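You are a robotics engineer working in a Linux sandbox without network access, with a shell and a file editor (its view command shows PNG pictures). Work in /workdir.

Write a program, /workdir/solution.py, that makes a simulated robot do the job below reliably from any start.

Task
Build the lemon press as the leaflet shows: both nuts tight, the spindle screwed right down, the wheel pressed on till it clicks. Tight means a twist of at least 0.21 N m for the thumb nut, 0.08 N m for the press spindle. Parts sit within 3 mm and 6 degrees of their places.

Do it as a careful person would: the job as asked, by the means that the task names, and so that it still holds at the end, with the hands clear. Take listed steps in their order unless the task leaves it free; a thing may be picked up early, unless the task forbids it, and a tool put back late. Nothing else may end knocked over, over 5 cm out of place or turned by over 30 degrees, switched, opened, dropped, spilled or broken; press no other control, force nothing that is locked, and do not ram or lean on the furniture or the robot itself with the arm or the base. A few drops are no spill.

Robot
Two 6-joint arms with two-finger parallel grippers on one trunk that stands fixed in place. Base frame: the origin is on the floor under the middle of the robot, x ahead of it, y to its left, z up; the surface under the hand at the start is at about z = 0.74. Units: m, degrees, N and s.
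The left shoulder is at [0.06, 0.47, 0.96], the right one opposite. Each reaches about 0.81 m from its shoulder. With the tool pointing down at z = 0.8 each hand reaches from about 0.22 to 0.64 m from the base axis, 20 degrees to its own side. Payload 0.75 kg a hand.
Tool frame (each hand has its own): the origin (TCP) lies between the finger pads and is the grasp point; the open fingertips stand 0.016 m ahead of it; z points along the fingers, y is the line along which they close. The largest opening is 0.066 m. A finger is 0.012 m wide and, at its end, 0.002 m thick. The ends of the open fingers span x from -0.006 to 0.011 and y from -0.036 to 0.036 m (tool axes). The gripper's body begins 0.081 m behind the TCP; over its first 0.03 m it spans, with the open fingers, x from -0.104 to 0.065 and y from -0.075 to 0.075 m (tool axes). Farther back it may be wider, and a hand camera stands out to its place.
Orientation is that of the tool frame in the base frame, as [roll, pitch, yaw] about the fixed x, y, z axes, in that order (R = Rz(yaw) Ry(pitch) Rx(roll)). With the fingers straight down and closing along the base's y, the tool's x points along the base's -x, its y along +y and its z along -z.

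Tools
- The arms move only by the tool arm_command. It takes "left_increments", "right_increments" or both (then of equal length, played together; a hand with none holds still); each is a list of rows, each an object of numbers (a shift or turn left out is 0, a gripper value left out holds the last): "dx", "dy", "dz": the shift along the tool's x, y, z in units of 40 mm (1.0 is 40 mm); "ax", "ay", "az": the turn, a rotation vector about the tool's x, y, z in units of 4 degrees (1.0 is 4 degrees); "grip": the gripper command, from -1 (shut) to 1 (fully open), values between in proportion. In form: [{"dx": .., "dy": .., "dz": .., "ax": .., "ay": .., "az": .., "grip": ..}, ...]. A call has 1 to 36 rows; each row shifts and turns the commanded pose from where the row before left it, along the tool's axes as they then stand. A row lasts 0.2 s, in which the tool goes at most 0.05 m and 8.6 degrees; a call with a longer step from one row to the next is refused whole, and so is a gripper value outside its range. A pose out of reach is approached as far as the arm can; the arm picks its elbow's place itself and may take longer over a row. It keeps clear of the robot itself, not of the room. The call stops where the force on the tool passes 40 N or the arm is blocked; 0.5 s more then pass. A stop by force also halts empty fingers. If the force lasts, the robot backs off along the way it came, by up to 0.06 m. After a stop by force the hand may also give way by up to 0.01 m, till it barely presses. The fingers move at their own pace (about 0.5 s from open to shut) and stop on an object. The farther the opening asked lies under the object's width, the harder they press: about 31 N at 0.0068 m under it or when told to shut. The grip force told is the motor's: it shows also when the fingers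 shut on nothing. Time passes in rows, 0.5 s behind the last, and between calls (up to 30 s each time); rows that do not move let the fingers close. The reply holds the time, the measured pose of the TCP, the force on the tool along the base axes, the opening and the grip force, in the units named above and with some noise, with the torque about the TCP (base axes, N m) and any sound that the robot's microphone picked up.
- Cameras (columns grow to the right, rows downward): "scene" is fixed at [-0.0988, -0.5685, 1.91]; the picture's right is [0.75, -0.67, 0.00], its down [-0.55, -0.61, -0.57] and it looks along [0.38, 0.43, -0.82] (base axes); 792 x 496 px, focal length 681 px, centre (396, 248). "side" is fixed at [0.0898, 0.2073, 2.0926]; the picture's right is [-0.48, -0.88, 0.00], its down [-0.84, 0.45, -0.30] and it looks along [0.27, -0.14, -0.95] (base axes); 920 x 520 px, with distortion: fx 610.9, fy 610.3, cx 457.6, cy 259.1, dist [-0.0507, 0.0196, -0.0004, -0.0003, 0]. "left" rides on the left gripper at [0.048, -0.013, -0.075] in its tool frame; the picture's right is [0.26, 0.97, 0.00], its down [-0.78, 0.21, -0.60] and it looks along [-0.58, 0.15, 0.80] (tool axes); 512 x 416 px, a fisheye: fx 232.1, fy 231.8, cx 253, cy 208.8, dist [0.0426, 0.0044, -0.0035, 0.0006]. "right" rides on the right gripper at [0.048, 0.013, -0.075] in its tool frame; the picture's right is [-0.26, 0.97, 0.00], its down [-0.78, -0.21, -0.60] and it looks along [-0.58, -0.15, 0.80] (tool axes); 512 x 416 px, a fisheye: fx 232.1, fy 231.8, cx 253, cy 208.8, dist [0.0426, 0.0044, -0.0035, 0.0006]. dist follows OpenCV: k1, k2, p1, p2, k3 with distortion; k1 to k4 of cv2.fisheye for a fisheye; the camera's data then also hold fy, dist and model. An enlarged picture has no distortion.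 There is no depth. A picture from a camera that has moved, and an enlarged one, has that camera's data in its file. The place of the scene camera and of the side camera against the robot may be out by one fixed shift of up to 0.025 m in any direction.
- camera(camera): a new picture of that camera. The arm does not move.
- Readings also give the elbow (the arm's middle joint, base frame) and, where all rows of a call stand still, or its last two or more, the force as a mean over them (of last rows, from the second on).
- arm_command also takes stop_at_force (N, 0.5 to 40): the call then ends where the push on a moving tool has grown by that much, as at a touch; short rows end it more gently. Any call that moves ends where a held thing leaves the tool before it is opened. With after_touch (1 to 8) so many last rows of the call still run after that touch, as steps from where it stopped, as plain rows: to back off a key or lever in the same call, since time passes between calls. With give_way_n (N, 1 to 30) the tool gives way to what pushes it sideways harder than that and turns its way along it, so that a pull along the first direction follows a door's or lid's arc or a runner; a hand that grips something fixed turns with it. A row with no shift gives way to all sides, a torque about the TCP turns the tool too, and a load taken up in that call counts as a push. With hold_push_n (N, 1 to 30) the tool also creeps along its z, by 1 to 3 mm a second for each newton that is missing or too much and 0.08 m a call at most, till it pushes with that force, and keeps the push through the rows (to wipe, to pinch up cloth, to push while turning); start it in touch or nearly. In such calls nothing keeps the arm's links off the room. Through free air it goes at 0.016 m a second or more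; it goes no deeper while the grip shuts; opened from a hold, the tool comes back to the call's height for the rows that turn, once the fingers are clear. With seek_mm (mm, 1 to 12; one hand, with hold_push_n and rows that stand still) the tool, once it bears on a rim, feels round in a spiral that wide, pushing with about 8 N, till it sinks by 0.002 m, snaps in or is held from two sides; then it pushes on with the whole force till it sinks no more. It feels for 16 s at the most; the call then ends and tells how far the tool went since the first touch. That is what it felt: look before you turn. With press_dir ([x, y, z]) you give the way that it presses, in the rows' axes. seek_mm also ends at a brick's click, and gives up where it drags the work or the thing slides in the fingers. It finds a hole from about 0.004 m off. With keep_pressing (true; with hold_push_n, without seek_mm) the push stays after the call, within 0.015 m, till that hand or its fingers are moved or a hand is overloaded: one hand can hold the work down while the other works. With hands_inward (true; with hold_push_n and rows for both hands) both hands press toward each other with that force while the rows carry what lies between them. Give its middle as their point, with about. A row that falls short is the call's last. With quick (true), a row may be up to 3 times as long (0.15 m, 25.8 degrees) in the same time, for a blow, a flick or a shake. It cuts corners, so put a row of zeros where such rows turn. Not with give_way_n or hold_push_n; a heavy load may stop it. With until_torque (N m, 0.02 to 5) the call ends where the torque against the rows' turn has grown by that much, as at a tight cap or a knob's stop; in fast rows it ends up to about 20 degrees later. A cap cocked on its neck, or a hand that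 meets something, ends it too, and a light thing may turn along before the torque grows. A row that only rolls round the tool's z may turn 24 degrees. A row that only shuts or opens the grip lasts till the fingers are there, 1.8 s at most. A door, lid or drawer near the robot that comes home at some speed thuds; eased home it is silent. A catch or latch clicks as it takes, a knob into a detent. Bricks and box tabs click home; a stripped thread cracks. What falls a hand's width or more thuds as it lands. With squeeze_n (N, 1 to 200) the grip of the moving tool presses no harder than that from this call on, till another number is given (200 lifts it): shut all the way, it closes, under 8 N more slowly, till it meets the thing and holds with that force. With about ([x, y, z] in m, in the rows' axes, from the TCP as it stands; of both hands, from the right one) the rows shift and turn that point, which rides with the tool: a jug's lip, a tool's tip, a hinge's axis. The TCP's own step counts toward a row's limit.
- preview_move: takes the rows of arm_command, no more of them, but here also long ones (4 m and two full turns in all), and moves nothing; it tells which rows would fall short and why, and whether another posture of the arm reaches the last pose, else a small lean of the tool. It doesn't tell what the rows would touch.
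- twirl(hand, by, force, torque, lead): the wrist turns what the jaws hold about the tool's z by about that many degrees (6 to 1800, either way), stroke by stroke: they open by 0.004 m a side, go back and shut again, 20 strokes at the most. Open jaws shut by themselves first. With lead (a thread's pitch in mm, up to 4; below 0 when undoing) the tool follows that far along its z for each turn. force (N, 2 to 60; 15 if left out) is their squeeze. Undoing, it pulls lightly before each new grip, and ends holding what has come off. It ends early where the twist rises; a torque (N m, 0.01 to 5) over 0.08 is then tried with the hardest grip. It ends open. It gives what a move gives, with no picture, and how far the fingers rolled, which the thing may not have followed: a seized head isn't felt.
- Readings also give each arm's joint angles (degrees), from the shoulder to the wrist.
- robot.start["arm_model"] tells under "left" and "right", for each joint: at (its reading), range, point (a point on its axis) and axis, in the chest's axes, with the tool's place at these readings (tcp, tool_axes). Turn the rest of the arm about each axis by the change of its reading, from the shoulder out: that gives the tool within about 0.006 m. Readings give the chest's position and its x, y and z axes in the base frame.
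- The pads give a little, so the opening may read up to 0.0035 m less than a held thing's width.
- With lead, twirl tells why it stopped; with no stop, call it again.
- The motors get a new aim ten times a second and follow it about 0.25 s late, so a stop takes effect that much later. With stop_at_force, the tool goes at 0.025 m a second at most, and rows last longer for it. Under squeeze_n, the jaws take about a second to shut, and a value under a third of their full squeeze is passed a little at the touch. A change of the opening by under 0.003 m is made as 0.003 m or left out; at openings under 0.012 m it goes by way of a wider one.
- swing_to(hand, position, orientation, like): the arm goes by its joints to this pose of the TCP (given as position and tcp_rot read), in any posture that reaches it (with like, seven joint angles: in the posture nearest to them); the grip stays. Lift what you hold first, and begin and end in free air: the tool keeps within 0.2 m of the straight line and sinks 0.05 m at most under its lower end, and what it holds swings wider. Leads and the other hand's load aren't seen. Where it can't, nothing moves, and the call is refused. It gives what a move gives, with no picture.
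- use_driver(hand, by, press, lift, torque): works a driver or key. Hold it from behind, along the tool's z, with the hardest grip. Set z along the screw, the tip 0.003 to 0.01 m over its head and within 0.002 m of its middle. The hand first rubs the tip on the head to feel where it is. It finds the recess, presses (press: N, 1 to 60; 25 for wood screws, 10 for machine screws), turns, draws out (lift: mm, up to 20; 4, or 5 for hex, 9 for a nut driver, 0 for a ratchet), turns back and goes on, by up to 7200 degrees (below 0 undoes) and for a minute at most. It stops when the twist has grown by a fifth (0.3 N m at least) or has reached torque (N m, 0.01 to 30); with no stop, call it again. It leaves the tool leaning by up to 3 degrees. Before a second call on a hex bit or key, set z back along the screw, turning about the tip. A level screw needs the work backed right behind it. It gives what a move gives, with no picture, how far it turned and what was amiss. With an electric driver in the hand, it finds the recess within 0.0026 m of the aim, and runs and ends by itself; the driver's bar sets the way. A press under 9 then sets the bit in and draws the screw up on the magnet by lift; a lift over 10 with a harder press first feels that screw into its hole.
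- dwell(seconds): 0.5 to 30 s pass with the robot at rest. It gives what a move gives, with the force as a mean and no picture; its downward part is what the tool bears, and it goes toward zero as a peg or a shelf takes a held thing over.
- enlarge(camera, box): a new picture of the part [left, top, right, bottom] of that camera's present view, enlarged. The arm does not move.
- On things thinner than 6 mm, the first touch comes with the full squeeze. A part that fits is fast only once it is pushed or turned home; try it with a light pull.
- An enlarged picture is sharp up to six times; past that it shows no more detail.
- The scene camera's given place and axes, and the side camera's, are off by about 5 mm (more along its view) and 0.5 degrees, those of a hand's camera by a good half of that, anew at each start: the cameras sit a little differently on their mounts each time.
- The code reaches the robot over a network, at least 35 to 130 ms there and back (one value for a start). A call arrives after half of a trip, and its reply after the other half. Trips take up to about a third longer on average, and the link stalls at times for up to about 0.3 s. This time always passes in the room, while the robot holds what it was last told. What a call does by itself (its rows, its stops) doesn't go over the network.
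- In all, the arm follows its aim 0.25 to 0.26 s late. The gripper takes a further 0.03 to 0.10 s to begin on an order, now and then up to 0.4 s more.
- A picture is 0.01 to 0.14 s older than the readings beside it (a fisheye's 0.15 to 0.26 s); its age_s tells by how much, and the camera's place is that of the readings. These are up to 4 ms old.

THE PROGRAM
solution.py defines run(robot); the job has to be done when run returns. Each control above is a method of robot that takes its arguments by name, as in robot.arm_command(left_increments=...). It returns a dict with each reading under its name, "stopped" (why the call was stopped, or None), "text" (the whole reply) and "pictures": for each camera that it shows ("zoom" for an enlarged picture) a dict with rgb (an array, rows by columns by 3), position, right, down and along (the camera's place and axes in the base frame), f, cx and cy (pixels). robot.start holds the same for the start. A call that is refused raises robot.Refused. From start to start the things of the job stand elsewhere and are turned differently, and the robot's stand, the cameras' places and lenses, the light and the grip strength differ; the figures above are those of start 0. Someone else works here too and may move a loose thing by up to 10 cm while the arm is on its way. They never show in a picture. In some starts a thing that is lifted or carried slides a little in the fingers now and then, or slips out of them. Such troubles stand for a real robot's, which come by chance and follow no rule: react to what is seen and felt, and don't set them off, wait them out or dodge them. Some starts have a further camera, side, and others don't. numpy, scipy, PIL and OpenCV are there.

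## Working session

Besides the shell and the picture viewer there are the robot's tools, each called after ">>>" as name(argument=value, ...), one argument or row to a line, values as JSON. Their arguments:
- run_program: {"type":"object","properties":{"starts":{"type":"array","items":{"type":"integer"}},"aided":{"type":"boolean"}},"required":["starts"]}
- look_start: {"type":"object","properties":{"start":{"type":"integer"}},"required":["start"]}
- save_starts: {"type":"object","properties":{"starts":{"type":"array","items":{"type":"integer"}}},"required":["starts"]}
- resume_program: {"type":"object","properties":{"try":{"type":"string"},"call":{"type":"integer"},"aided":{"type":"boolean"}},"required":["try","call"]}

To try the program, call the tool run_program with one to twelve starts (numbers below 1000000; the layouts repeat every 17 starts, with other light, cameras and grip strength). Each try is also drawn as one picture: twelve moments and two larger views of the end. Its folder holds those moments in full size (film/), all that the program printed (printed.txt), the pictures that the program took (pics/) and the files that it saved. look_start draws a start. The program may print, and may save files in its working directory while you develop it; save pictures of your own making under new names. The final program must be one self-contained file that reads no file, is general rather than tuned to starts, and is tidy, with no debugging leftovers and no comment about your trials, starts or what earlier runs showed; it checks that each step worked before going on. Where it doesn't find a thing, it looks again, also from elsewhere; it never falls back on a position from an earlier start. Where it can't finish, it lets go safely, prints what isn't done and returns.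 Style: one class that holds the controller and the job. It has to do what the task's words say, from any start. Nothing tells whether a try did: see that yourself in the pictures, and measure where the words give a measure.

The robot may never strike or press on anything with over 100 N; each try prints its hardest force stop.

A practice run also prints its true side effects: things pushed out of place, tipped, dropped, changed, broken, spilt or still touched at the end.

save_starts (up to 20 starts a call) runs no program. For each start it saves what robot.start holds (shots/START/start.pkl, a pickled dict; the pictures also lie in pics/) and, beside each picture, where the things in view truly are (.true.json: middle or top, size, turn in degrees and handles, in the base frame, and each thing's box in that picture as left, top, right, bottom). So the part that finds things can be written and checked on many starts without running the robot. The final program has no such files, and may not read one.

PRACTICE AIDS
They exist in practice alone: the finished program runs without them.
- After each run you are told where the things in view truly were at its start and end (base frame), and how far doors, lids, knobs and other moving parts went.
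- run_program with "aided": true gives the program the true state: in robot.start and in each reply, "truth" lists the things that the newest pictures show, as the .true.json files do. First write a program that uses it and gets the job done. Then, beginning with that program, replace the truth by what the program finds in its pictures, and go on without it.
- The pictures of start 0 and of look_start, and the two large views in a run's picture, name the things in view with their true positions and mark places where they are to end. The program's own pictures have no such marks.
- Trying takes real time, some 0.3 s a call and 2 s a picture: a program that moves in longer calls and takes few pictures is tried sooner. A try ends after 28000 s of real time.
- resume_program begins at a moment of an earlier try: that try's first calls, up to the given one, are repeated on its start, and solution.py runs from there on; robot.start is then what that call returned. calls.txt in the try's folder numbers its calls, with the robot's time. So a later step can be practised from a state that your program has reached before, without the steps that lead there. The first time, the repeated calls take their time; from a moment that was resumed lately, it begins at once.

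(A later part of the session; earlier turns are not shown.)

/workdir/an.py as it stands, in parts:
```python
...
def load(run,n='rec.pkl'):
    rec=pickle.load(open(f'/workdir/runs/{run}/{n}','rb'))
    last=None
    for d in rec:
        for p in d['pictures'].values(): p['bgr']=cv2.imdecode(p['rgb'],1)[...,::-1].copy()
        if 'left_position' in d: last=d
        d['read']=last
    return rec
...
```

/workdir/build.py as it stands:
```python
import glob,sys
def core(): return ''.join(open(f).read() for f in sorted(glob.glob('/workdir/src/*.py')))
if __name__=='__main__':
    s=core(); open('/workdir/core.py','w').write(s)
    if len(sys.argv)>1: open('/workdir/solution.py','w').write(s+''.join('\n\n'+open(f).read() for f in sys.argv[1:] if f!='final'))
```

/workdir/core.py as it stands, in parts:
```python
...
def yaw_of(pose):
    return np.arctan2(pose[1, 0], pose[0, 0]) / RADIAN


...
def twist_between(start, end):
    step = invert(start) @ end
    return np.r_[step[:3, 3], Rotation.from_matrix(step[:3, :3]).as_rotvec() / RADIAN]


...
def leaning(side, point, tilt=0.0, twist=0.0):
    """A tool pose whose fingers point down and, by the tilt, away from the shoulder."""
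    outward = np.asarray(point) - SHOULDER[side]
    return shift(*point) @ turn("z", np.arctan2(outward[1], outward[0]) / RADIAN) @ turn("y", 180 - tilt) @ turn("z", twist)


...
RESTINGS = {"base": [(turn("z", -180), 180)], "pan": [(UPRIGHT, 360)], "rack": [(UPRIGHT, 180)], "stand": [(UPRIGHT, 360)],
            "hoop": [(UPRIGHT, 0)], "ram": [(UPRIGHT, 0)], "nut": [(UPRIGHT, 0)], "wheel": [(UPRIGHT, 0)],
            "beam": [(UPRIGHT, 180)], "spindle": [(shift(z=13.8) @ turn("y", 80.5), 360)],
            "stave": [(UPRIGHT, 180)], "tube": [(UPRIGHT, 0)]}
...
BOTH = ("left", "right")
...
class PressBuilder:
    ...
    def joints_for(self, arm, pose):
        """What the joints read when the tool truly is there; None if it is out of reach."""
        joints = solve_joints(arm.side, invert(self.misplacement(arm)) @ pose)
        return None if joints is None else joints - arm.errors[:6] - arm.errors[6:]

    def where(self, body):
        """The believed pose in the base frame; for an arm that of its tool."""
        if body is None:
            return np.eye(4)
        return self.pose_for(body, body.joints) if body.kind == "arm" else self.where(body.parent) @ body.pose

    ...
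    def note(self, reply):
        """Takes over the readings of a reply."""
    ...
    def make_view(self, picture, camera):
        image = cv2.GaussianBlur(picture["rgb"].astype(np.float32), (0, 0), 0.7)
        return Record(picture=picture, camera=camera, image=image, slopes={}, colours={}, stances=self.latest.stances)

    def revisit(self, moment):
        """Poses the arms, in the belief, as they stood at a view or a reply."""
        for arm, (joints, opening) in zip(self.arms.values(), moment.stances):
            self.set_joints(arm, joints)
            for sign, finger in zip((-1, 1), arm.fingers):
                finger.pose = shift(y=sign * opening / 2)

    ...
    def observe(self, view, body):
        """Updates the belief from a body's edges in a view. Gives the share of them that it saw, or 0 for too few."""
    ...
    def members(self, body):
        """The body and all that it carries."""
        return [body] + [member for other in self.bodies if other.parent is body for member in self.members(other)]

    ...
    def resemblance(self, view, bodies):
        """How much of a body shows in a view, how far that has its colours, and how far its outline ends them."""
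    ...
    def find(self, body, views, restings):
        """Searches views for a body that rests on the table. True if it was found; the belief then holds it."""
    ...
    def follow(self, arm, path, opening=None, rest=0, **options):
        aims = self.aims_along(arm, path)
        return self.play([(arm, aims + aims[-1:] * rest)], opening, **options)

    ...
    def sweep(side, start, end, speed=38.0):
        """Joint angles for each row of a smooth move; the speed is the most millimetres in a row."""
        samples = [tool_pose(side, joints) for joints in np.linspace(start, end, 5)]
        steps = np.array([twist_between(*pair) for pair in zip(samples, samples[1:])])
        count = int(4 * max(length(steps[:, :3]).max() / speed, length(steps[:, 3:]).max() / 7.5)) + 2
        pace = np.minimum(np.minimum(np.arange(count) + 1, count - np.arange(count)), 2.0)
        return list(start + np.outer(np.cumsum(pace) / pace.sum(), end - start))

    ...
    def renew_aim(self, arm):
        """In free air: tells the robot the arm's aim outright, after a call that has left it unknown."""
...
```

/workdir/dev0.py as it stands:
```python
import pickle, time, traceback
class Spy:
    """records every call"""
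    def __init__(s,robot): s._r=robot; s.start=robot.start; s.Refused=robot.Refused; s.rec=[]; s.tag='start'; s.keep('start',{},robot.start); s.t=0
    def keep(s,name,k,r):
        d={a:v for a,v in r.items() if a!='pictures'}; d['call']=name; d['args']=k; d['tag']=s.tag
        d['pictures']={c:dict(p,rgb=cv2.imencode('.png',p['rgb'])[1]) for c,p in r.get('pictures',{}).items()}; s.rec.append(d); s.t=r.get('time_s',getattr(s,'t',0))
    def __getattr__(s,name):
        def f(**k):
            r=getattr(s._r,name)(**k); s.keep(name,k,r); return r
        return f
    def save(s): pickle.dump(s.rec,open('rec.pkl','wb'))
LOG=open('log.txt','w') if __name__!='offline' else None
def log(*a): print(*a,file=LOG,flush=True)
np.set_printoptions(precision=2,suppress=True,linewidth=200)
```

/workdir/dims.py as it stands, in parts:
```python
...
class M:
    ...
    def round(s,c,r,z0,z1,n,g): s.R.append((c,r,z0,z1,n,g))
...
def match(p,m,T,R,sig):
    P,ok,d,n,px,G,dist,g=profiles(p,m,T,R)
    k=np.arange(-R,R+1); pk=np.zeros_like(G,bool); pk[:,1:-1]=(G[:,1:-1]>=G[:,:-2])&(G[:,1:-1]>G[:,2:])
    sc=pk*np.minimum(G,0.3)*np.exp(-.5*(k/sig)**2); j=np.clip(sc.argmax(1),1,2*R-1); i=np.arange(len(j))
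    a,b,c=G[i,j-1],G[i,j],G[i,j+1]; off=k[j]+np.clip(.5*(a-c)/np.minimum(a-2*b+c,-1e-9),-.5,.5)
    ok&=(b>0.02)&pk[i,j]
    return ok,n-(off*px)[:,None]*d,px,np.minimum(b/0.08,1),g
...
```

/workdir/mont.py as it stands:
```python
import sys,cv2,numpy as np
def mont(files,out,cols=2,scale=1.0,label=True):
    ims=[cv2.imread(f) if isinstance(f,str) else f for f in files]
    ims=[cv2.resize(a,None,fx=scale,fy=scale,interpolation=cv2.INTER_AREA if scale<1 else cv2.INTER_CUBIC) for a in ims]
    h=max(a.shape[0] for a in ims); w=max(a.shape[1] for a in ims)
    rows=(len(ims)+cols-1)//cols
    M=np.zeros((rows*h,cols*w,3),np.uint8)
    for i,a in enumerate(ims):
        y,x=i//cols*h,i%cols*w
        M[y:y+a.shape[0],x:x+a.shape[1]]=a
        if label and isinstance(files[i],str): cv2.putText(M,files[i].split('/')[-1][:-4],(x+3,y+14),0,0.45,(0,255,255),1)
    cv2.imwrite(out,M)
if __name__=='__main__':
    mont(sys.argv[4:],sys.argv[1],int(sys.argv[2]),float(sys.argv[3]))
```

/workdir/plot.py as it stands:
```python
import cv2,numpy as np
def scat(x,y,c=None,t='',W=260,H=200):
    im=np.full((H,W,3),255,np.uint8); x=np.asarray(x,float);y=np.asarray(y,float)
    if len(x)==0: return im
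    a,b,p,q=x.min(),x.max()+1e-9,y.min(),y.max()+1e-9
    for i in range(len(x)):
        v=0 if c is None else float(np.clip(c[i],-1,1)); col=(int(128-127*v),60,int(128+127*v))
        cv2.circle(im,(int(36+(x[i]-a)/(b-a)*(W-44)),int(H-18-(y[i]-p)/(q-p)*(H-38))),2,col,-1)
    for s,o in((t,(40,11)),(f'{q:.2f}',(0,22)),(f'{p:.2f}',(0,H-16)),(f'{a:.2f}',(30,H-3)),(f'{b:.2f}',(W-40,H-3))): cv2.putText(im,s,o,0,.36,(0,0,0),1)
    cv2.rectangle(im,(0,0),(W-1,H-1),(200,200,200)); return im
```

View /workdir/v/a.png

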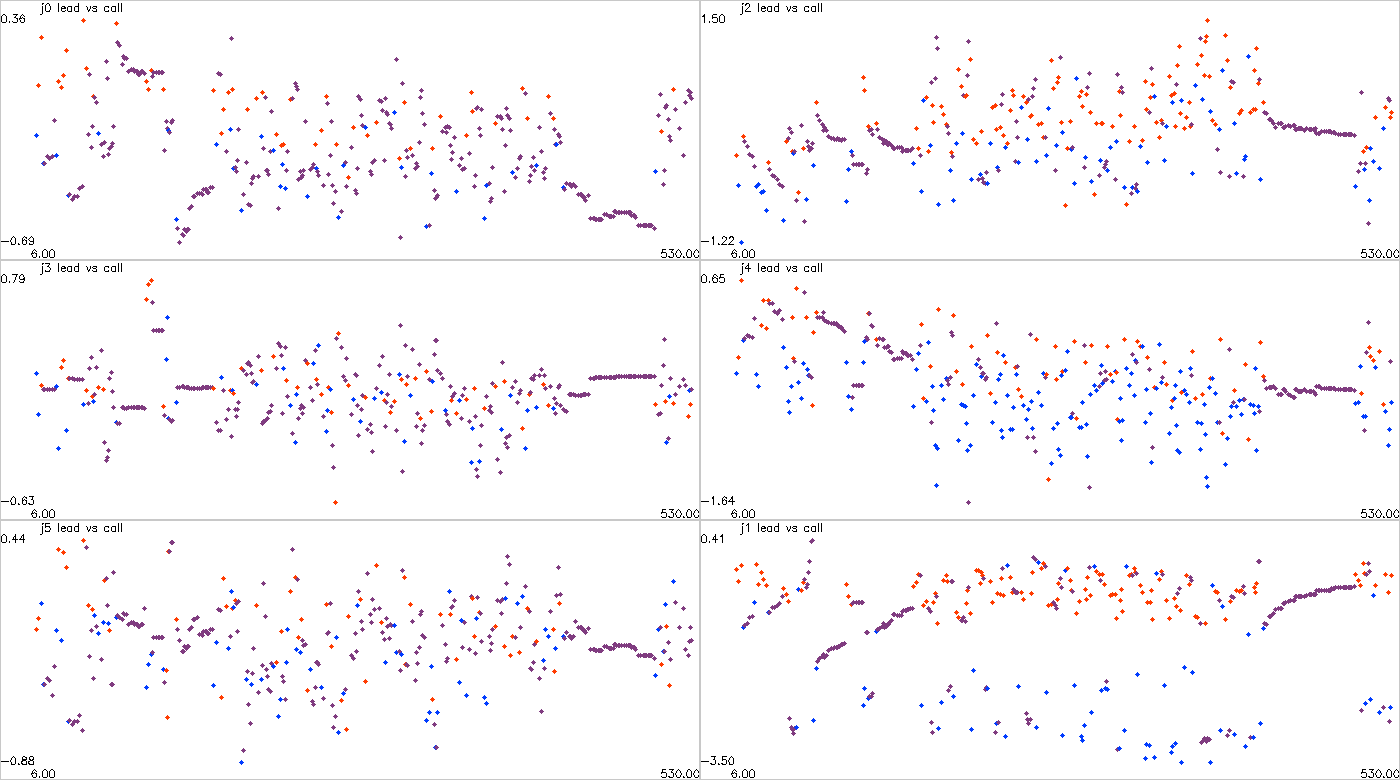

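```bash
cd /workdir && cat > exp6.py <<'E'
def run(robot):
    spy=Spy(robot); b=PressBuilder(spy); a=b.arms['left']
    try: log('read',len(open('/workdir/runs/011_start0/after_fit_beam_499.pkl','rb').read()))
    except Exception as e: log('cannot read',e)
    b.renew_aim(a); goal=leaning('left',(370,60,980)); b.follow(a,b.sweep('left',a.joints,b.joints_for(a,goal)))
    def series(tag,n,f):
        spy.tag=tag; T=[]
        for _ in range(n): b.note(f()); T.append(twist_between(goal,b.where(a)))
        T=np.array(T); log(tag,'t',spy.t,'sd',T.std(0),'dsd',np.diff(T,axis=0).std(0)/1.414); log(T[:,:3].T.round(1))
    Z={'dx':0.0}
    series('z1',24,lambda:spy.arm_command(left_increments=[Z]))
    series('z3',14,lambda:spy.arm_command(left_increments=[Z]*3))
    series('z10',10,lambda:spy.arm_command(left_increments=[Z]*10))
    series('dwell',6,lambda:spy.dwell(seconds=.5))
    series('saf',12,lambda:spy.arm_command(left_increments=[Z],stop_at_force=20))
    series('tiny',16,lambda:spy.arm_command(left_increments=[{'dx':0.001}]))
    def sw():
        a.aim_known=False; b.renew_aim(a); return spy.rec[-1]
    series('swing',12,sw)
    k=[1]
    def updown(): k[0]*=-1; return spy.arm_command(left_increments=[{'dz':0.1*k[0]}]*2)
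    series('ud',16,updown)
    def roll(): k[0]*=-1; return spy.arm_command(left_increments=[{'az':5.9*k[0]}]*5)
    series('roll',10,roll); log([ (d['left_joint angles'][-1],d['left_ft_torque'][2],d['time_s']) for d in spy.rec[-10:]])
    spy.save()
E
python3 build.py dev0.py exp6.py
```

```text
(no output)
```

>>> run_program(
  starts=[0],
)

```text
start 0: the program ran to its end; ended at 142 s after 122 calls; force stops 0; side effects: none; picture: runs/012_start0/film.png
truly, at the start (base frame, m): press base middle [0.472, -0.002, 0.808], turned -91.0 degrees; juice pan middle [0.352, -0.215, 0.75], turned -93.0 degrees; stave middle [0.392, 0.359, 0.777], turned -98.0 degrees; stave middle [0.388, 0.325, 0.777], turned -98.0 degrees; stave middle [0.383, 0.291, 0.777], turned -98.0 degrees; stave middle [0.378, 0.258, 0.777], turned -98.0 degrees; stave middle [0.374, 0.224, 0.777], turned -98.0 degrees; stave middle [0.444, 0.352, 0.777], turned -98.0 degrees; stave middle [0.439, 0.318, 0.777], turned -98.0 degrees; stave middle [0.435, 0.284, 0.777], turned -98.0 degrees; stave middle [0.43, 0.251, 0.777], turned -98.0 degrees; stave middle [0.425, 0.217, 0.777], turned -98.0 degrees; spacer tube middle [0.652, -0.284, 0.792], turned -102.0 degrees; spacer tube middle [0.641, -0.338, 0.792], turned -102.0 degrees; hoop middle [0.54, 0.233, 0.747], turned -82.0 degrees; press ram middle [0.587, 0.356, 0.774], turned 172.0 degrees
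truly, at the end (base frame, m): press base middle [0.472, -0.002, 0.808], turned -91.0 degrees; juice pan middle [0.352, -0.215, 0.75], turned -93.0 degrees; stave middle [0.392, 0.359, 0.777], turned -98.0 degrees; stave middle [0.388, 0.325, 0.777], turned -98.0 degrees; stave middle [0.383, 0.291, 0.777], turned -98.0 degrees; stave middle [0.378, 0.258, 0.777], turned -98.0 degrees; stave middle [0.374, 0.224, 0.777], turned -98.0 degrees; stave middle [0.444, 0.352, 0.777], turned -98.0 degrees; stave middle [0.439, 0.318, 0.777], turned -98.0 degrees; stave middle [0.435, 0.284, 0.777], turned -98.0 degrees; stave middle [0.43, 0.251, 0.777], turned -98.0 degrees; stave middle [0.425, 0.217, 0.777], turned -98.0 degrees; spacer tube middle [0.652, -0.284, 0.792], turned -102.0 degrees; spacer tube middle [0.641, -0.338, 0.792], turned -102.0 degrees; hoop middle [0.54, 0.233, 0.747], turned -82.0 degrees; press ram middle [0.587, 0.356, 0.774], turned 172.0 degrees
```

```bash
cd /workdir && cat runs/012_start0/log.txt
```

```text
read 2813843
z1 t 24.1 sd [0.11 0.33 0.46 0.02 0.07 0.04] dsd [0.05 0.08 0.07 0.01 0.03 0.01]
[[-0.2 -0.3 -0.4 -0.4 -0.5 -0.6 -0.6 -0.5 -0.6 -0.6 -0.6 -0.6 -0.7 -0.7 -0.7 -0.7 -0.5 -0.6 -0.6 -0.6 -0.6 -0.6 -0.6 -0.5]
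 [-0.3 -0.4 -0.4 -0.4 -0.5 -0.6 -0.6 -0.6 -0.5 -0.5 -0.5 -0.6 -0.6 -0.6 -0.6 -0.6 -1.1 -1.2 -1.2 -1.2 -1.2 -1.2 -1.2 -1.3]
 [ 1.9  1.9  1.8  1.8  1.8  1.8  1.9  1.9  1.7  1.8  1.9  1.9  2.   2.1  2.1  2.2  2.6  2.7  2.7  2.8  2.9  2.9  3.   3.1]]
z3 t 41.5 sd [0.03 0.05 0.34 0.   0.06 0.05] dsd [0.02 0.02 0.03 0.   0.03 0.02]
[[-0.6 -0.6 -0.6 -0.6 -0.6 -0.6 -0.6 -0.6 -0.6 -0.6 -0.6 -0.6 -0.6 -0.6]
 [-0.9 -1.  -1.  -1.  -1.  -1.  -1.  -1.1 -1.1 -1.1 -1.1 -1.1 -1.1 -1.1]
 [ 3.3  3.4  3.5  3.6  3.7  3.7  3.8  3.9  4.   4.1  4.2  4.3  4.3  4.4]]
z10 t 68.0 sd [0.03 0.04 0.32 0.   0.05 0.  ] dsd [0.01 0.02 0.02 0.   0.02 0.  ]
[[-0.6 -0.6 -0.6 -0.6 -0.6 -0.7 -0.7 -0.7 -0.7 -0.7]
 [-1.2 -1.2 -1.2 -1.2 -1.2 -1.1 -1.1 -1.1 -1.1 -1.1]
 [ 4.4  4.5  4.6  4.8  4.9  5.   5.1  5.2  5.3  5.4]]
dwell t 74.8 sd [0.   0.   0.07 0.   0.   0.  ] dsd [0.   0.   0.03 0.   0.   0.  ]
[[-0.7 -0.7 -0.7 -0.7 -0.7 -0.7]
 [-1.1 -1.1 -1.1 -1.1 -1.1 -1.1]
 [ 5.4  5.5  5.5  5.5  5.6  5.6]]
saf t 84.9 sd [0.   0.   0.09 0.   0.05 0.  ] dsd [0.   0.   0.03 0.   0.02 0.  ]
[[-0.7 -0.7 -0.7 -0.7 -0.7 -0.7 -0.7 -0.7 -0.7 -0.7 -0.7 -0.7]
 [-1.1 -1.1 -1.1 -1.1 -1.1 -1.1 -1.1 -1.1 -1.1 -1.1 -1.1 -1.1]
 [ 5.6  5.7  5.7  5.7  5.7  5.7  5.8  5.8  5.8  5.8  5.9  5.9]]
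tiny t 98.4 sd [0.   0.   0.08 0.   0.   0.  ] dsd [0.   0.   0.02 0.   0.   0.  ]
[[-0.7 -0.7 -0.7 -0.7 -0.7 -0.7 -0.7 -0.7 -0.7 -0.7 -0.7 -0.7 -0.7 -0.7 -0.7 -0.7]
 [-1.1 -1.1 -1.1 -1.1 -1.1 -1.1 -1.1 -1.1 -1.1 -1.1 -1.1 -1.1 -1.1 -1.1 -1.1 -1.1]
 [ 5.9  5.9  5.9  5.9  6.   6.   6.   6.   6.   6.   6.1  6.1  6.1  6.1  6.1  6.1]]
swing t 108.5 sd [0.02 0.02 0.04 0.   0.   0.  ] dsd [0.01 0.02 0.02 0.   0.   0.  ]
[[-0.7 -0.6 -0.6 -0.6 -0.6 -0.6 -0.6 -0.6 -0.6 -0.6 -0.6 -0.6]
 [-1.1 -1.2 -1.2 -1.2 -1.2 -1.2 -1.2 -1.2 -1.2 -1.2 -1.2 -1.2]
 [ 6.1  6.1  6.1  6.1  6.1  6.1  6.1  6.1  6.1  6.2  6.2  6.2]]
ud t 125.4 sd [0.45 0.19 2.38 0.   0.13 0.05] dsd [0.6  0.11 3.14 0.   0.17 0.02]
[[-0.4 -0.9 -0.1 -1.6 -0.  -0.8 -0.2 -0.9 -0.1 -1.4 -0.6 -1.  -0.7 -1.2 -0.5 -0.8]
 [-1.2 -1.3 -1.  -1.1 -1.1 -1.  -1.1 -1.  -0.9 -1.  -0.8 -0.9 -0.8 -0.5 -0.7 -0.7]
 [-0.6  4.6  0.8  2.8  0.2  5.3  1.2  5.4  0.9  2.9 -0.7  5.1 -1.5  2.9 -1.3  4.4]]
roll t 142.0 sd [ 0.14  0.17  0.36  0.38  0.16 58.31] dsd [ 0.15  0.19  0.22  0.52  0.22 81.98]
[[-0.7 -0.3 -0.5 -0.6 -0.5 -0.6 -0.9 -0.6 -0.6 -0.6]
 [-0.8 -0.1 -0.3 -0.5 -0.4 -0.2 -0.5 -0.4 -0.4 -0.3]
 [ 6.6  6.8  6.8  6.9  6.1  5.8  6.   6.2  6.3  6.5]]
[(117.0, -0.02, 127.0), (0.1, -0.01, 128.9), (117.2, -0.02, 130.5), (0.4, 0.02, 132.2), (117.0, 0.02, 133.8), (0.6, 0.02, 135.4), (117.0, 0.02, 137.1), (0.4, -0.01, 138.7), (117.0, -0.02, 140.4), (0.4, 0.01, 142.0)]
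```

```bash
cd /workdir; python3 aims.py 012_start0 left 96-112 | cut -c1-150
cat > exp7.py <<'E'
def run(robot):
    spy=Spy(robot); b=PressBuilder(spy); a=b.arms['left']
    b.renew_aim(a); goal=leaning('left',(370,60,980)); b.follow(a,b.sweep('left',a.joints,b.joints_for(a,goal)))
    def series(tag,n,key,size,rows,rest=0,**o):
        spy.tag=tag; T=[]; J=[]
        for k in range(n):
            b.note(spy.arm_command(left_increments=[{key:(-1)**k*size/40/rows}]*rows+[{'dx':0.0}]*rest,**o)); T.append(twist_between(goal,b.where(a))); J.append(a.joints)
        T=np.array(T)[2:]; J=np.array(J)[2:]; sd=lambda X:np.sqrt((X[::2].var(0,ddof=1)+X[1::2].var(0,ddof=1))/2)
        log(tag,key,size,rows,rest,'step',(T[::2].mean(0)-T[1::2].mean(0))[:3],'sd',sd(T),'joint sd',sd(J))
    for rows in (1,2,4,8): series('z',14,'dz',12,rows)
    for rows in (1,3,6): series('x',14,'dx',3,rows)
    for rows in (1,3,6): series('y',14,'dy',3,rows)
    series('y',14,'dy',1,1); series('y',14,'dy',1,4); series('y',14,'dy',20,1); series('y',14,'dy',20,4); series('y',14,'dy',20,4,3)
    series('saf',14,'dz',12,4,stop_at_force=30)
    spy.save()
E
python3 build.py dev0.py exp7.py
```

```text
97 t109.6 n2 daim [ 0.    0.05 -1.61 -0.    1.56 -0.  ] dq [-0.   -0.05 -1.22 -0.    1.26 -0.01] lead [-0.13 -0.98 -0.8   0.14  0.37 -0.33] F [-3.6  4
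98 t110.7 n2 daim [-0.   -0.05  1.61  0.   -1.56  0.  ] dq [ 0.02  0.03  0.94 -0.   -1.07  0.02] lead [-0.14 -1.06 -0.12  0.14 -0.13 -0.35] F [ 2.4 -2
99 t111.7 n2 daim [ 0.    0.05 -1.61 -0.    1.56 -0.  ] dq [-0.04  0.08 -0.87  0.    1.08 -0.04] lead [-0.11 -1.1  -0.87  0.13  0.35 -0.31] F [-3.8  3
100 t112.7 n2 daim [-0.   -0.05  1.61  0.   -1.56  0.  ] dq [ 0.01 -0.09  0.53 -0.   -0.94  0.01] lead [-0.12 -1.06  0.22  0.14 -0.27 -0.32] F [ 1.8 -
101 t113.9 n2 daim [ 0.    0.05 -1.61 -0.    1.56 -0.  ] dq [ 0.01 -0.04 -0.43  0.    0.87  0.01] lead [-0.12 -0.97 -0.96  0.14  0.43 -0.33] F [-3.2  
102 t114.9 n2 daim [-0.   -0.05  1.61  0.   -1.56  0.  ] dq [-0.02  0.1   0.8  -0.   -1.   -0.02] lead [-0.1  -1.12 -0.15  0.14 -0.14 -0.31] F [ 2.8 -
103 t116.0 n2 daim [ 0.    0.05 -1.61 -0.    1.56 -0.  ] dq [ 0.02 -0.07 -0.67  0.    0.83  0.01] lead [-0.12 -1.01 -1.1   0.14  0.59 -0.32] F [-2.5  
104 t117.0 n2 daim [-0.   -0.05  1.61  0.   -1.56  0.  ] dq [-0.01  0.09  0.65 -0.   -0.84 -0.01] lead [-0.11 -1.14 -0.14  0.14 -0.13 -0.32] F [ 2.2 -
105 t118.1 n2 daim [ 0.    0.05 -1.61 -0.    1.56 -0.  ] dq [-0.01 -0.02 -0.82 -0.    1.04 -0.11] lead [-0.1  -1.07 -0.92  0.14  0.39 -0.2 ] F [-3.2  
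106 t119.1 n2 daim [-0.   -0.05  1.61  0.   -1.56  0.  ] dq [ 0.01 -0.03  0.43 -0.   -0.8   0.01] lead [-0.11 -1.09  0.25  0.14 -0.37 -0.22] F [ 1.4 -
107 t120.2 n2 daim [ 0.    0.05 -1.61 -0.    1.56 -0.  ] dq [-0.02  0.   -0.69  0.    0.89 -0.02] lead [-0.09 -1.04 -0.67  0.14  0.3  -0.19] F [-3.9  
108 t121.2 n2 daim [-0.   -0.05  1.61  0.   -1.56  0.  ] dq [ 0.    0.08  0.97  0.   -1.05  0.01] lead [-0.09 -1.17 -0.02  0.14 -0.21 -0.2 ] F [ 1.9 -
109 t122.2 n2 daim [ 0.    0.05 -1.61 -0.    1.56 -0.  ] dq [-0.01 -0.06 -1.15 -0.    1.22 -0.02] lead [-0.08 -1.06 -0.48  0.14  0.13 -0.18] F [-4.2  
110 t123.3 n2 daim [-0.   -0.05  1.61  0.   -1.56  0.  ] dq [-0.02  0.03  0.78 -0.   -0.91 -0.02] lead [-0.06 -1.15  0.35  0.14 -0.51 -0.16] F [ 1.5 -
111 t124.3 n2 daim [ 0.    0.05 -1.61 -0.    1.56 -0.  ] dq [ 0.02 -0.   -0.8   0.    1.    0.02] lead [-0.08 -1.1  -0.46  0.14  0.05 -0.18] F [-3.4  
112 t125.4 n2 daim [-0.   -0.05  1.61  0.   -1.56  0.  ] dq [ 0.   -0.02  1.11  0.   -1.2   0.01] lead [-0.08 -1.13  0.04  0.14 -0.32 -0.18] F [ 2.7 -
```

>>> run_program(
  starts=[0],
)

```text
start 0: the program ran to its end; ended at 306 s after 226 calls; force stops 0; side effects: none; picture: runs/013_start0/film.png
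truly, at the start (base frame, m): press base middle [0.472, -0.002, 0.808], turned -91.0 degrees; juice pan middle [0.352, -0.215, 0.75], turned -93.0 degrees; stave middle [0.392, 0.359, 0.777], turned -98.0 degrees; stave middle [0.388, 0.325, 0.777], turned -98.0 degrees; stave middle [0.383, 0.291, 0.777], turned -98.0 degrees; stave middle [0.378, 0.258, 0.777], turned -98.0 degrees; stave middle [0.374, 0.224, 0.777], turned -98.0 degrees; stave middle [0.444, 0.352, 0.777], turned -98.0 degrees; stave middle [0.439, 0.318, 0.777], turned -98.0 degrees; stave middle [0.435, 0.284, 0.777], turned -98.0 degrees; stave middle [0.43, 0.251, 0.777], turned -98.0 degrees; stave middle [0.425, 0.217, 0.777], turned -98.0 degrees; spacer tube middle [0.652, -0.284, 0.792], turned -102.0 degrees; spacer tube middle [0.641, -0.338, 0.792], turned -102.0 degrees; hoop middle [0.54, 0.233, 0.747], turned -82.0 degrees; press ram middle [0.587, 0.356, 0.774], turned 172.0 degrees
truly, at the end (base frame, m): press base middle [0.472, -0.002, 0.808], turned -91.0 degrees; juice pan middle [0.352, -0.215, 0.75], turned -93.0 degrees; stave middle [0.392, 0.359, 0.777], turned -98.0 degrees; stave middle [0.388, 0.325, 0.777], turned -98.0 degrees; stave middle [0.383, 0.291, 0.777], turned -98.0 degrees; stave middle [0.378, 0.258, 0.777], turned -98.0 degrees; stave middle [0.374, 0.224, 0.777], turned -98.0 degrees; stave middle [0.444, 0.352, 0.777], turned -98.0 degrees; stave middle [0.439, 0.318, 0.777], turned -98.0 degrees; stave middle [0.435, 0.284, 0.777], turned -98.0 degrees; stave middle [0.43, 0.251, 0.777], turned -98.0 degrees; stave middle [0.425, 0.217, 0.777], turned -98.0 degrees; spacer tube middle [0.652, -0.284, 0.792], turned -102.0 degrees; spacer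 tube middle [0.641, -0.338, 0.792], turned -102.0 degrees; hoop middle [0.54, 0.233, 0.747], turned -82.0 degrees; press ram middle [0.587, 0.356, 0.774], turned 172.0 degrees
```

```bash
cd /workdir && cat runs/013_start0/log.txt
```

```text
z dz 12 1 0 step [-1.12  0.07  6.63] sd [0.33 0.19 1.48 0.   0.12 0.05] joint sd [0.02 0.04 0.23 0.   0.16 0.05]
z dz 12 2 0 step [-0.94  0.06  6.95] sd [0.28 0.09 0.61 0.05 0.08 0.  ] joint sd [0.02 0.05 0.12 0.05 0.07 0.02]
z dz 12 4 0 step [-1.03  0.06  6.88] sd [0.32 0.11 0.79 0.   0.08 0.  ] joint sd [0.01 0.07 0.18 0.   0.12 0.01]
z dz 12 8 0 step [-0.51  0.01  8.5 ] sd [0.44 0.12 0.93 0.   0.13 0.  ] joint sd [0.01 0.05 0.17 0.   0.09 0.01]
x dx 3 1 0 step [0.78 0.07 1.45] sd [0.45 0.15 1.04 0.   0.12 0.  ] joint sd [0.02 0.04 0.23 0.   0.12 0.02]
x dx 3 3 0 step [ 1.41 -0.21  2.57] sd [0.59 0.11 1.15 0.   0.16 0.  ] joint sd [0.01 0.03 0.22 0.   0.1  0.01]
x dx 3 6 0 step [ 1.23 -0.08  2.13] sd [0.31 0.08 0.62 0.   0.09 0.  ] joint sd [0.01 0.05 0.15 0.   0.09 0.01]
y dy 3 1 0 step [ 0.    0.19 -0.03] sd [0.1  0.46 0.12 0.   0.03 0.04] joint sd [0.05 0.03 0.05 0.   0.04 0.06]
y dy 3 3 0 step [0.1  0.28 0.02] sd [0.19 0.43 0.14 0.   0.   0.04] joint sd [0.05 0.05 0.07 0.   0.02 0.05]
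y dy 3 6 0 step [ 0.01  0.34 -0.13] sd [0.24 0.53 0.22 0.   0.03 0.04] joint sd [0.06 0.07 0.13 0.   0.07 0.04]
y dy 1 1 0 step [0.04 0.01 0.05] sd [0.12 0.17 0.21 0.   0.05 0.  ] joint sd [0.02 0.03 0.06 0.   0.06 0.02]
y dy 1 4 0 step [ 0.01 -0.01 -0.03] sd [0.03 0.04 0.1  0.   0.   0.  ] joint sd [0.   0.01 0.03 0.   0.02 0.  ]
y dy 20 1 0 step [ 0.19 16.86 -0.55] sd [0.64 0.92 1.59 0.06 0.19 0.09] joint sd [0.1  0.04 0.3  0.06 0.16 0.14]
y dy 20 4 0 step [ 0.51 17.15 -0.  ] sd [0.16 0.34 0.31 0.   0.05 0.  ] joint sd [0.04 0.03 0.07 0.   0.04 0.04]
y dy 20 4 3 step [ 0.32 16.93 -0.33] sd [0.27 0.53 0.44 0.   0.07 0.03] joint sd [0.06 0.04 0.11 0.   0.05 0.08]
saf dz 12 4 0 step [-0.9   0.17  7.3 ] sd [0.2  0.1  0.71 0.   0.06 0.  ] joint sd [0.01 0.04 0.11 0.   0.09 0.01]
```

```bash
cd /workdir; python3 - <<'E'
import pickle,re,collections
for r in ('011_start0','011_start3','011_start5'):
    rec=pickle.load(open(f'runs/{r}/rec.pkl','rb')); C=collections.defaultdict(list)
    for k,d in enumerate(rec):
        for l in d.get('text','').split('\n'):
            if not re.match(r'(left|right)_(position|tcp_rot|force|ft_torque|grip_width|grip_force|joint angles|elbow|mean force)|time_s|chest',l): C[re.sub(r'[-\d.]+','#',l)[:150]].append(k)
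    for l,k in C.items(): print(r,len(k),k[:8],l)
print(rec[-2].keys())
E
python3 aims.py 011_start0 left 106-120 | cut -c1-170; sed -n 96,135p runs/011_start3/log.txt | cut -c1-200;  sed -n 125,150p runs/011_start5/log.txt | cut -c1-200
```

```text
011_start0 133 [2, 13, 15, 17, 19, 21, 33, 35] right joints allow a turn about the tool's z of: [#, #]
011_start0 273 [4, 6, 8, 10, 12, 22, 24, 26] left joints allow a turn about the tool's z of: [#, #]
011_start0 154 [5, 7, 9, 11, 14, 16, 18, 20] taken
011_start0 3 [532, 559, 561] fingers rolled: #
011_start0 3 [532, 559, 561] strokes: #
011_start0 1 [532] stopped: the grip shut on nothing
011_start0 1 [561] stopped: the force on the tool changed by as much as was asked; the commanded pose is now the measured one
011_start3 70 [2, 13, 15, 17, 19, 21, 48, 50] right joints allow a turn about the tool's z of: [#, #]
011_start3 43 [4, 6, 8, 10, 12, 22, 24, 26] left joints allow a turn about the tool's z of: [#, #]
011_start3 47 [5, 7, 9, 11, 14, 16, 18, 20] taken
011_start3 1 [159] right hand out of reach, approached as far as the arm can: row # (row #: the arm would meet the other arm; short by # m and # degrees)
011_start5 54 [2, 13, 15, 17, 19, 21, 33, 35] right joints allow a turn about the tool's z of: [#, #]
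011_start5 43 [4, 6, 8, 10, 12, 22, 24, 26] left joints allow a turn about the tool's z of: [#, #]
011_start5 51 [5, 7, 9, 11, 14, 16, 18, 20] taken
011_start5 1 [138] right hand out of reach, approached as far as the arm can: row # (row #: the arm would meet the other arm; short by # m and # degrees)
011_start5 4 [138, 141, 144, 147] the right wrist leant on something, up to # N
dict_keys(['stopped', 'text', 'time_s', 'left_position', 'left_tcp_rot', 'left_force', 'left_ft_torque', 'left_grip_width', 'left_grip_force', 'left_joint angles', 'left_elbow', 'right_position', 'right_tcp_rot', 'right_force', 'right_ft_torque', 'right_grip_width', 'right_grip_force', 'right_joint angles', 'right_elbow', "right joints allow a turn about the tool's z of", 'the right wrist leant on something, up to 10 N', 'chest position', 'chest axes', 'call', 'args', 'tag', 'pictures'])
107 t186.0 n0 daim [0. 0. 0. 0. 0. 0.] dq [0. 0. 0. 0. 0. 0.] lead [ 0.11 -0.69 -0.26  0.47 -0.44 -0.14] F [-4.2  6.   6.8]
108 t191.7 n25 daim [  3.9  -16.32  29.55  11.75 -13.05 -11.38] dq [  3.99 -14.51  28.5   12.24 -13.28 -11.19] lead [ 0.03 -2.5   0.79 -0.02 -0.21 -0.33] F [ 9.5 -9.5 -5.
109 t193.2 n4 daim [-0.1  -0.26  0.75 -0.21 -0.01 -0.09] dq [ 0.19 -0.55  0.9  -0.16 -0.23 -0.01] lead [-0.26 -2.21  0.64 -0.07  0.01 -0.41] F [ 8.7 -9.9 -5.1]
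110 t194.1 n1 daim [ 0.2   0.93 -0.96  0.15 -0.04  0.4 ] dq [ 0.07 -0.05  0.05 -0.21 -0.08  0.33] lead [-0.12 -1.22 -0.38  0.29  0.05 -0.34] F [-0.7  0.7 -2.7]
111 t195.1 n1 daim [0. 0. 0. 0. 0. 0.] dq [ 0.03  0.   -0.05 -0.27  0.02  0.28] lead [-0.16 -1.22 -0.33  0.56  0.03 -0.62] F [-1.7  1.  -0.2]
112 t197.2 n7 daim [-2.4  -7.27  2.58 -5.01  4.25  4.09] dq [-2.39 -6.11  2.05 -4.36  3.98  3.09] lead [-0.17 -2.39  0.19 -0.1   0.3   0.38] F [ 2.9 -3.6 -3.7]
113 t198.0 n0 daim [0. 0. 0. 0. 0. 0.] dq [ 0.01 -0.04  0.05  0.01 -0.01 -0.  ] lead [-0.17 -2.34  0.14 -0.1   0.3   0.38] F [ 2.4 -2.4 -3.6]
114 t199.0 n0 daim [0. 0. 0. 0. 0. 0.] dq [-0.05  0.01 -0.02  0.01  0.13 -0.05] lead [-0.12 -2.35  0.16 -0.11  0.17  0.43] F [ 3.6 -2.5 -2.3]
115 t201.1 n0 daim [0. 0. 0. 0. 0. 0.] dq [-0.01 -0.07  0.06 -0.    0.01 -0.  ] lead [-0.12 -2.29  0.1  -0.11  0.17  0.43] F [ 2.7 -1.6 -2.5]
118 t205.9 n15 daim [ -9.8  -47.57  13.25 -43.11  46.27  87.41] dq [ -9.33 -48.66  13.11 -43.23  46.41  87.87] lead [-0.59 -1.2   0.24  0.01  0.03 -0.03] F [ 3.1 -2.   0.
119 t208.5 n0 daim [0. 0. 0. 0. 0. 0.] dq [ 0.04 -0.03  0.08 -0.1   0.06  0.06] lead [-0.63 -1.17  0.16  0.1  -0.02 -0.09] F [ 3.  -1.1 -0.7]

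===== fit_pan 104 t 163.1 real 199 cpu 36
[104] plan pan -> <right cost 1.01 tilt 0/0 carry>  
[104 t163]> pick R pan .
 [105] travel L -> None miss [-0.4  0.8  0.2] n1 
 [105 t168]> close_in R pan .
  [106] travel R -> None miss [ 0.8 -0.7 -0.1] n1 
  [107] confirm pan -> True [ 1.1  1.1  0.3  0.1 -0.1  0.1] [0.93, [0.78, 0.68, 0.5]] 
  [109] confirm pan -> True [-0.   0.1  0.2  0.1  0.   0. ] [0.95, [0.66, 0.69, 0.41]] 
  [109] settle R -> None miss [1.3 0.2 1.4] n0 
  [114] settle R -> None miss [2.5 2.9 2.7] n4 
  [115] set_grip R ->  open 2.6 f 29.4 
 [117] confirm pan -> True [ 0.2  0.2 -0.5  0.7 -0.   0.1] [0.92, [0.65, 0.67, 0.4]] 
[117] plan pan -> <right cost 1.04 tilt 0/1 carry>  
[118] travel R -> None miss [-0.7 -1.1 -4.5] n1 cpu4.2
[119] confirm pan -> True [ 0.1  0.1 -0.5  0.4 -0.  -0. ] [0.91, [0.63, 0.67, 0.05]] 
[119] confirm base -> False [0. 0. 0. 0. 0. 0.] [0.0, 0.0] 
[119 t188]> recover
 [120] confirm pan -> True [ 0.   0.   0.   0.1  0.  -0. ] [0.9, [0.63, 0.67, 0.05]] 
 [120 t188]> search base
  [121] travel R -> None miss [-0.5  0.3 -0.7] n1 
  [122] travel L -> None miss [-1.1  0.7 -1.5] n1 
  [124] travel L -> None miss [-1.7  0.2 -2.3] n1 
  [125] find base -> True [326.9   8.2 740.  -91.1   0.    0. ] cpu1.2
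[125] plan pan -> <right cost 1.05 tilt 0/1 carry>  
TROUBLE travel there is no clear way for the hand
[125 t200]> recover
 [126] confirm pan -> True [-2.6  0.1 -1.9  0.5  4.8 -0.2] [0.92, [0.76, 0.6, 0.23]] 
[126] plan pan -> None  
[126 t200]> set_aside pan .
 [126] plan pan -> None  
 [126] plan pan -> <right cost 1.16 tilt 0/5 carry>  
 [126] plan pan -> <right cost 1.69 tilt 0/0 carry>  
 [126] plan pan -> <right cost 1.16 tilt 0/5 carry>  
 [127] travel R -> None miss [ 1.6 -0.1  0.3] n1 
 [128] confirm pan -> True [-0.2 -0.  -0.1 -0.1  0.1  0. ] [0.92, [0.72, 0.67, 0.54]] 
 [128 t212]> put_in R . [ 331.5 -212.7  740.    30.     0.     0. ]
  [128 t212]> line_up R . [ 331.5 -212.7  740.    30.     0.     0. ] (0,0)
   [130] confirm pan -> True [-0. -0. -0. -0. -0.  0.] [0.93, [0.73, 0.65, 0.55]] 
   [131] settle R -> None miss [ 0.2 -0.  -0. ] n1 
  [132] lower R -> 0.72 miss [-0.4 -0.5  0.7] n1 
[130 t218]> recover
 [131] confirm pan -> True [ 0.   0.  -0.   0.1  0.  -0. ] [0.88, [0.59, 0.62, 0.08]] 
 [131 t218]> search base
  [132] travel R -> None miss [ 0.3 -1.1 -0.2] n1 
  [133] travel L -> None miss [-1.1  0.9  0.5] n1 
  [135] travel L -> None miss [-0.5  0.7 -1.2] n1 
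  [136] find base -> True [333.6  23.6 740.  -93.8   0.    0. ] cpu1.3
[136] plan pan -> <right cost 0.94 tilt 1/15 carry>  
TROUBLE travel there is no clear way for the hand
[136 t230]> recover
 [137] confirm pan -> True [-3.8  0.1 -0.6  0.1  7.2 -0.2] [0.52, 0.86, [0.6, 0.71, 0.33]] 
[137] plan pan -> <right cost 0.69 tilt 1/7 carry>  
[138] travel R -> None miss [ 16.  -25.3  20. ] n1 
[139] confirm pan -> False [0. 0. 0. 0. 0. 0.] [0.0, 0.41, 0.0] 
[139 t238]> recover
 [140] confirm pan -> False [0. 0. 0. 0. 0. 0.] [0.0, 0.42, 0.46] 
[140] plan pan -> <right cost 0.62 tilt 7/7 carry>  
[141] travel R -> None miss [ 16.6 -26.2  15.8] n1 
[142] confirm pan -> False [0. 0. 0. 0. 0. 0.] [0.0, 0.0, 0.0] 
[142 t241]> recover
 [143] confirm pan -> False [0. 0. 0. 0. 0. 0.] [0.0, 0.41, 0.0] 
[143] plan pan -> <right cost 0.61 tilt 7/7 carry>  
[144] travel R -> None miss [ 15.3 -27.3  15.7] n1 
[145] confirm pan -> False [0. 0. 0. 0. 0. 0.] [0.45, 0.0, 0.48] cpu0.7
[145 t243]> recover
 [146] confirm pan -> False [0. 0. 0. 0. 0. 0.] [0.45, 0.0, 0.4] cpu0.6
```

```bash
cd /workdir && python3 show.py 011_start3 103 104 119 -o -n 3 && cp v/a.png v/b.png && python3 show.py 011_start5 114 115 129-130 -o -n 3 && python3 mont.py v/a.png 1 1 v/b.png v/a.png; sed -n 90,95p runs/011_start3/log.txt; sed -n 103,125p runs/011_start5/log.txt
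```

```text
  [93] settle R -> None miss [-0.3 -0.7 -0.8] n3 
  [94] set_grip R ->  open 7.8 f 29.3 
 [98] set_grip L ->  open 25.5 f 0.1 
 [101] set_grip R ->  open 25.5 f 0.0 
 [103] confirm base -> True [-1.6 -1.6  0.5  0.1 -0.  -0.6] [0.77, [0.81, 0.79, 0.53]] 
 [104] confirm base -> True [ 1.4  0.9 -0.8  0.1 -0.1 -0.1] [0.83, [0.73, 0.82, 0.41]] 
  [104] settle R -> None miss [-0.1 -0.3  0.5] n0 
  [105] set_grip R ->  open 7.8 f 33.1 
 [109] set_grip L ->  open 25.8 f 0.0 
 [112] set_grip R ->  open 25.8 f 0.1 
 [114] confirm base -> True [-0.1  0.7  0.1  0.  -0.1  0.3] [0.98, [0.35, 0.8, 0.18]] 
 [115] confirm base -> True [ 0.9 -0.9  0.2 -0.  -0.   0.1] [0.83, [0.85, 0.85, 0.48]] 
===== fit_pan 115 t 190.2 real 234 cpu 42
[115] plan pan -> <right cost 0.95 tilt 15/15 carry>  
[115 t190]> pick R pan .
 [116] travel L -> None miss [-1.   1.5  0.9] n1 
 [116 t197]> close_in R pan .
  [117] travel R -> None miss [ 0.   0.8 -0.2] n1 
  [118] confirm pan -> True [1.4 0.1 0.1 0.2 0.  0.1] [0.87, [0.86, 0.7, 0.55]] 
  [120] confirm pan -> True [ 0.4  0.1 -0.   0.1  0.   0. ] [0.86, [0.8, 0.64, 0.46]] 
  [122] settle R -> None miss [ 0.4  0.3 -1.3] n2 
  [125] settle R -> None miss [-0.8  0.3 -0.3] n2 
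  [126] set_grip R ->  open 2.3 f 32.9 
 [128] confirm pan -> True [ 0.1  0.2 -0.2  0.6  0.4 -0.1] [0.89, [0.61, 0.66, 0.33]] 
[128] plan pan -> <right cost 0.95 tilt 15/15 carry>  
[129] travel R -> None miss [ 0.6 -1.6 -3.1] n1 cpu1.7
[130] confirm pan -> True [ 0.2  0.1 -0.2  0.2 -0.   0. ] [0.88, [0.59, 0.63, 0.08]] 
[130] confirm base -> False [0. 0. 0. 0. 0. 0.] [0.0, 0.0] 
[130 t218]> recover
```

View /workdir/v/a.png

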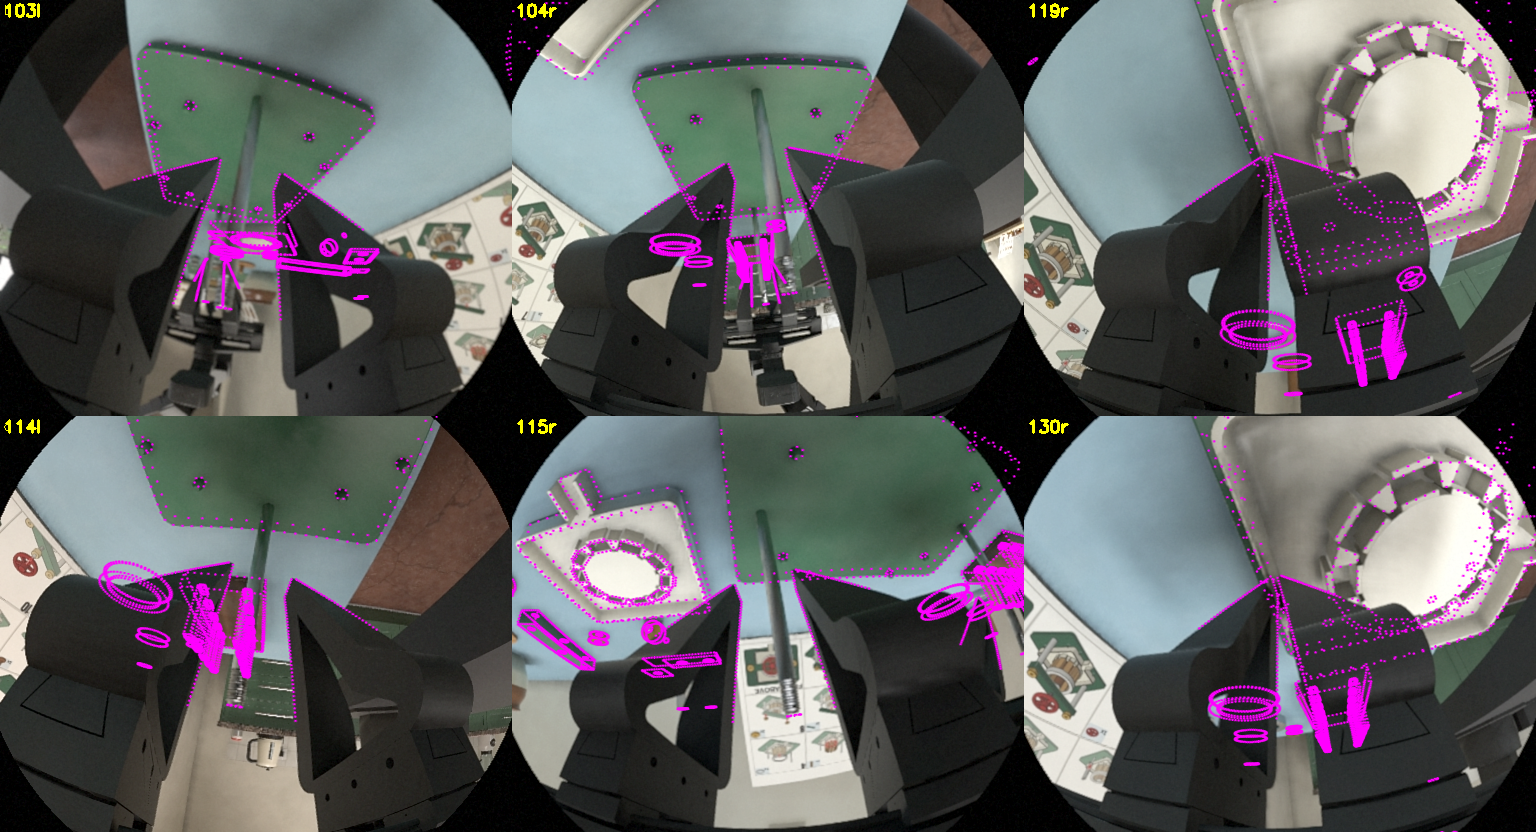

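```bash
cd /workdir && cat >> off.py <<'E'
def replay_views(run,tag='survey',n=None):
    rec=pickle.load(open(f'/workdir/runs/{run}/rec.pkl','rb')); st=dict(rec[0]); dec=lambda p:dict(p,rgb=cv2.imdecode(p['rgb'],1))
    st['pictures']={k:dec(p) for k,p in st['pictures'].items()}; b=PressBuilder(Record(start=st)); views=[]
    for d in rec[1:]:
        if d['tag']!=tag: continue
        if 'left_position' in d: b.note(d)
        for c,p in d['pictures'].items():
            if c in BOTH: views.append(b.make_view(dec(p),b.arms[c].camera))
    return b,views[:n]
E
cat > t26.py <<'E'
from off import *
np.set_printoptions(precision=2,suppress=True,linewidth=200)
b,views=replay_views('011_start0',n=8)
for view in views[::2]:
    b.revisit(view)
    for f in view.camera.parent.fingers: b.observe(view,f)
_e=PressBuilder.evidence
def ev(s,v,body):
    T=s.where(body); r=_e(s,v,body)
    if r and body.kind!='base': print('  ',body.kind,[i for i,w in enumerate(views) if w is v],T[:2,3].round(),round(yaw_of(T)),round(r,2),np.round(s.resemblance(v,s.members(body)),2))
    return r
PressBuilder.evidence=ev
for body in (b.base,b.rack,b.pan): print(body.kind,b.find(body,views,RESTINGS[body.kind]))
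mont([v.picture['rgb'][...,::-1].copy() for v in views],'v/a.png',4,.8)
E
python3 t26.py
```

```text
base True
   rack [3] [234. 317.] 90 -0.25 [0.97 0.64 0.3 ]
   rack [3] [231. 224.] 90 -0.2 [0.84 0.53 0.34]
   rack [3] [393. 233.] 74 -0.12 [0.64 0.49 0.62]
   rack [4] [ 230. -675.] 90 -0.21 [0.95 0.57 0.23]
rack False
   pan [7] [ 360. -227.] 86 0.29 [0.94 0.83 0.79]
   pan [3] [ 358. -218.] 86 0.15 [0.87 0.73 0.84]
   pan [4] [ 354. -216.] 86 0.19 [0.81 0.72 0.77]
   pan [7] [ 363. -224.] 176 0.14 [0.95 0.83 0.78]
   pan [3] [ 355. -218.] 174 0.07 [0.86 0.74 0.82]
   pan [4] [ 354. -218.] 174 -0.21 [0.86 0.74 0.55]
   pan [2] [686. 198.] -78 -0.24 [1.   0.79 0.52]
   pan [7] [ 366. -227.] 133 -0.27 [0.96 0.74 0.56]
   pan [2] [704. 207.] -125 -0.24 [1.   0.82 0.44]
   pan [7] [ 360. -227.] -4 0.2 [0.95 0.87 0.79]
   pan [3] [ 356. -219.] -4 0.09 [0.81 0.78 0.83]
   pan [4] [ 354. -218.] -4 0.08 [0.86 0.75 0.77]
pan True
```

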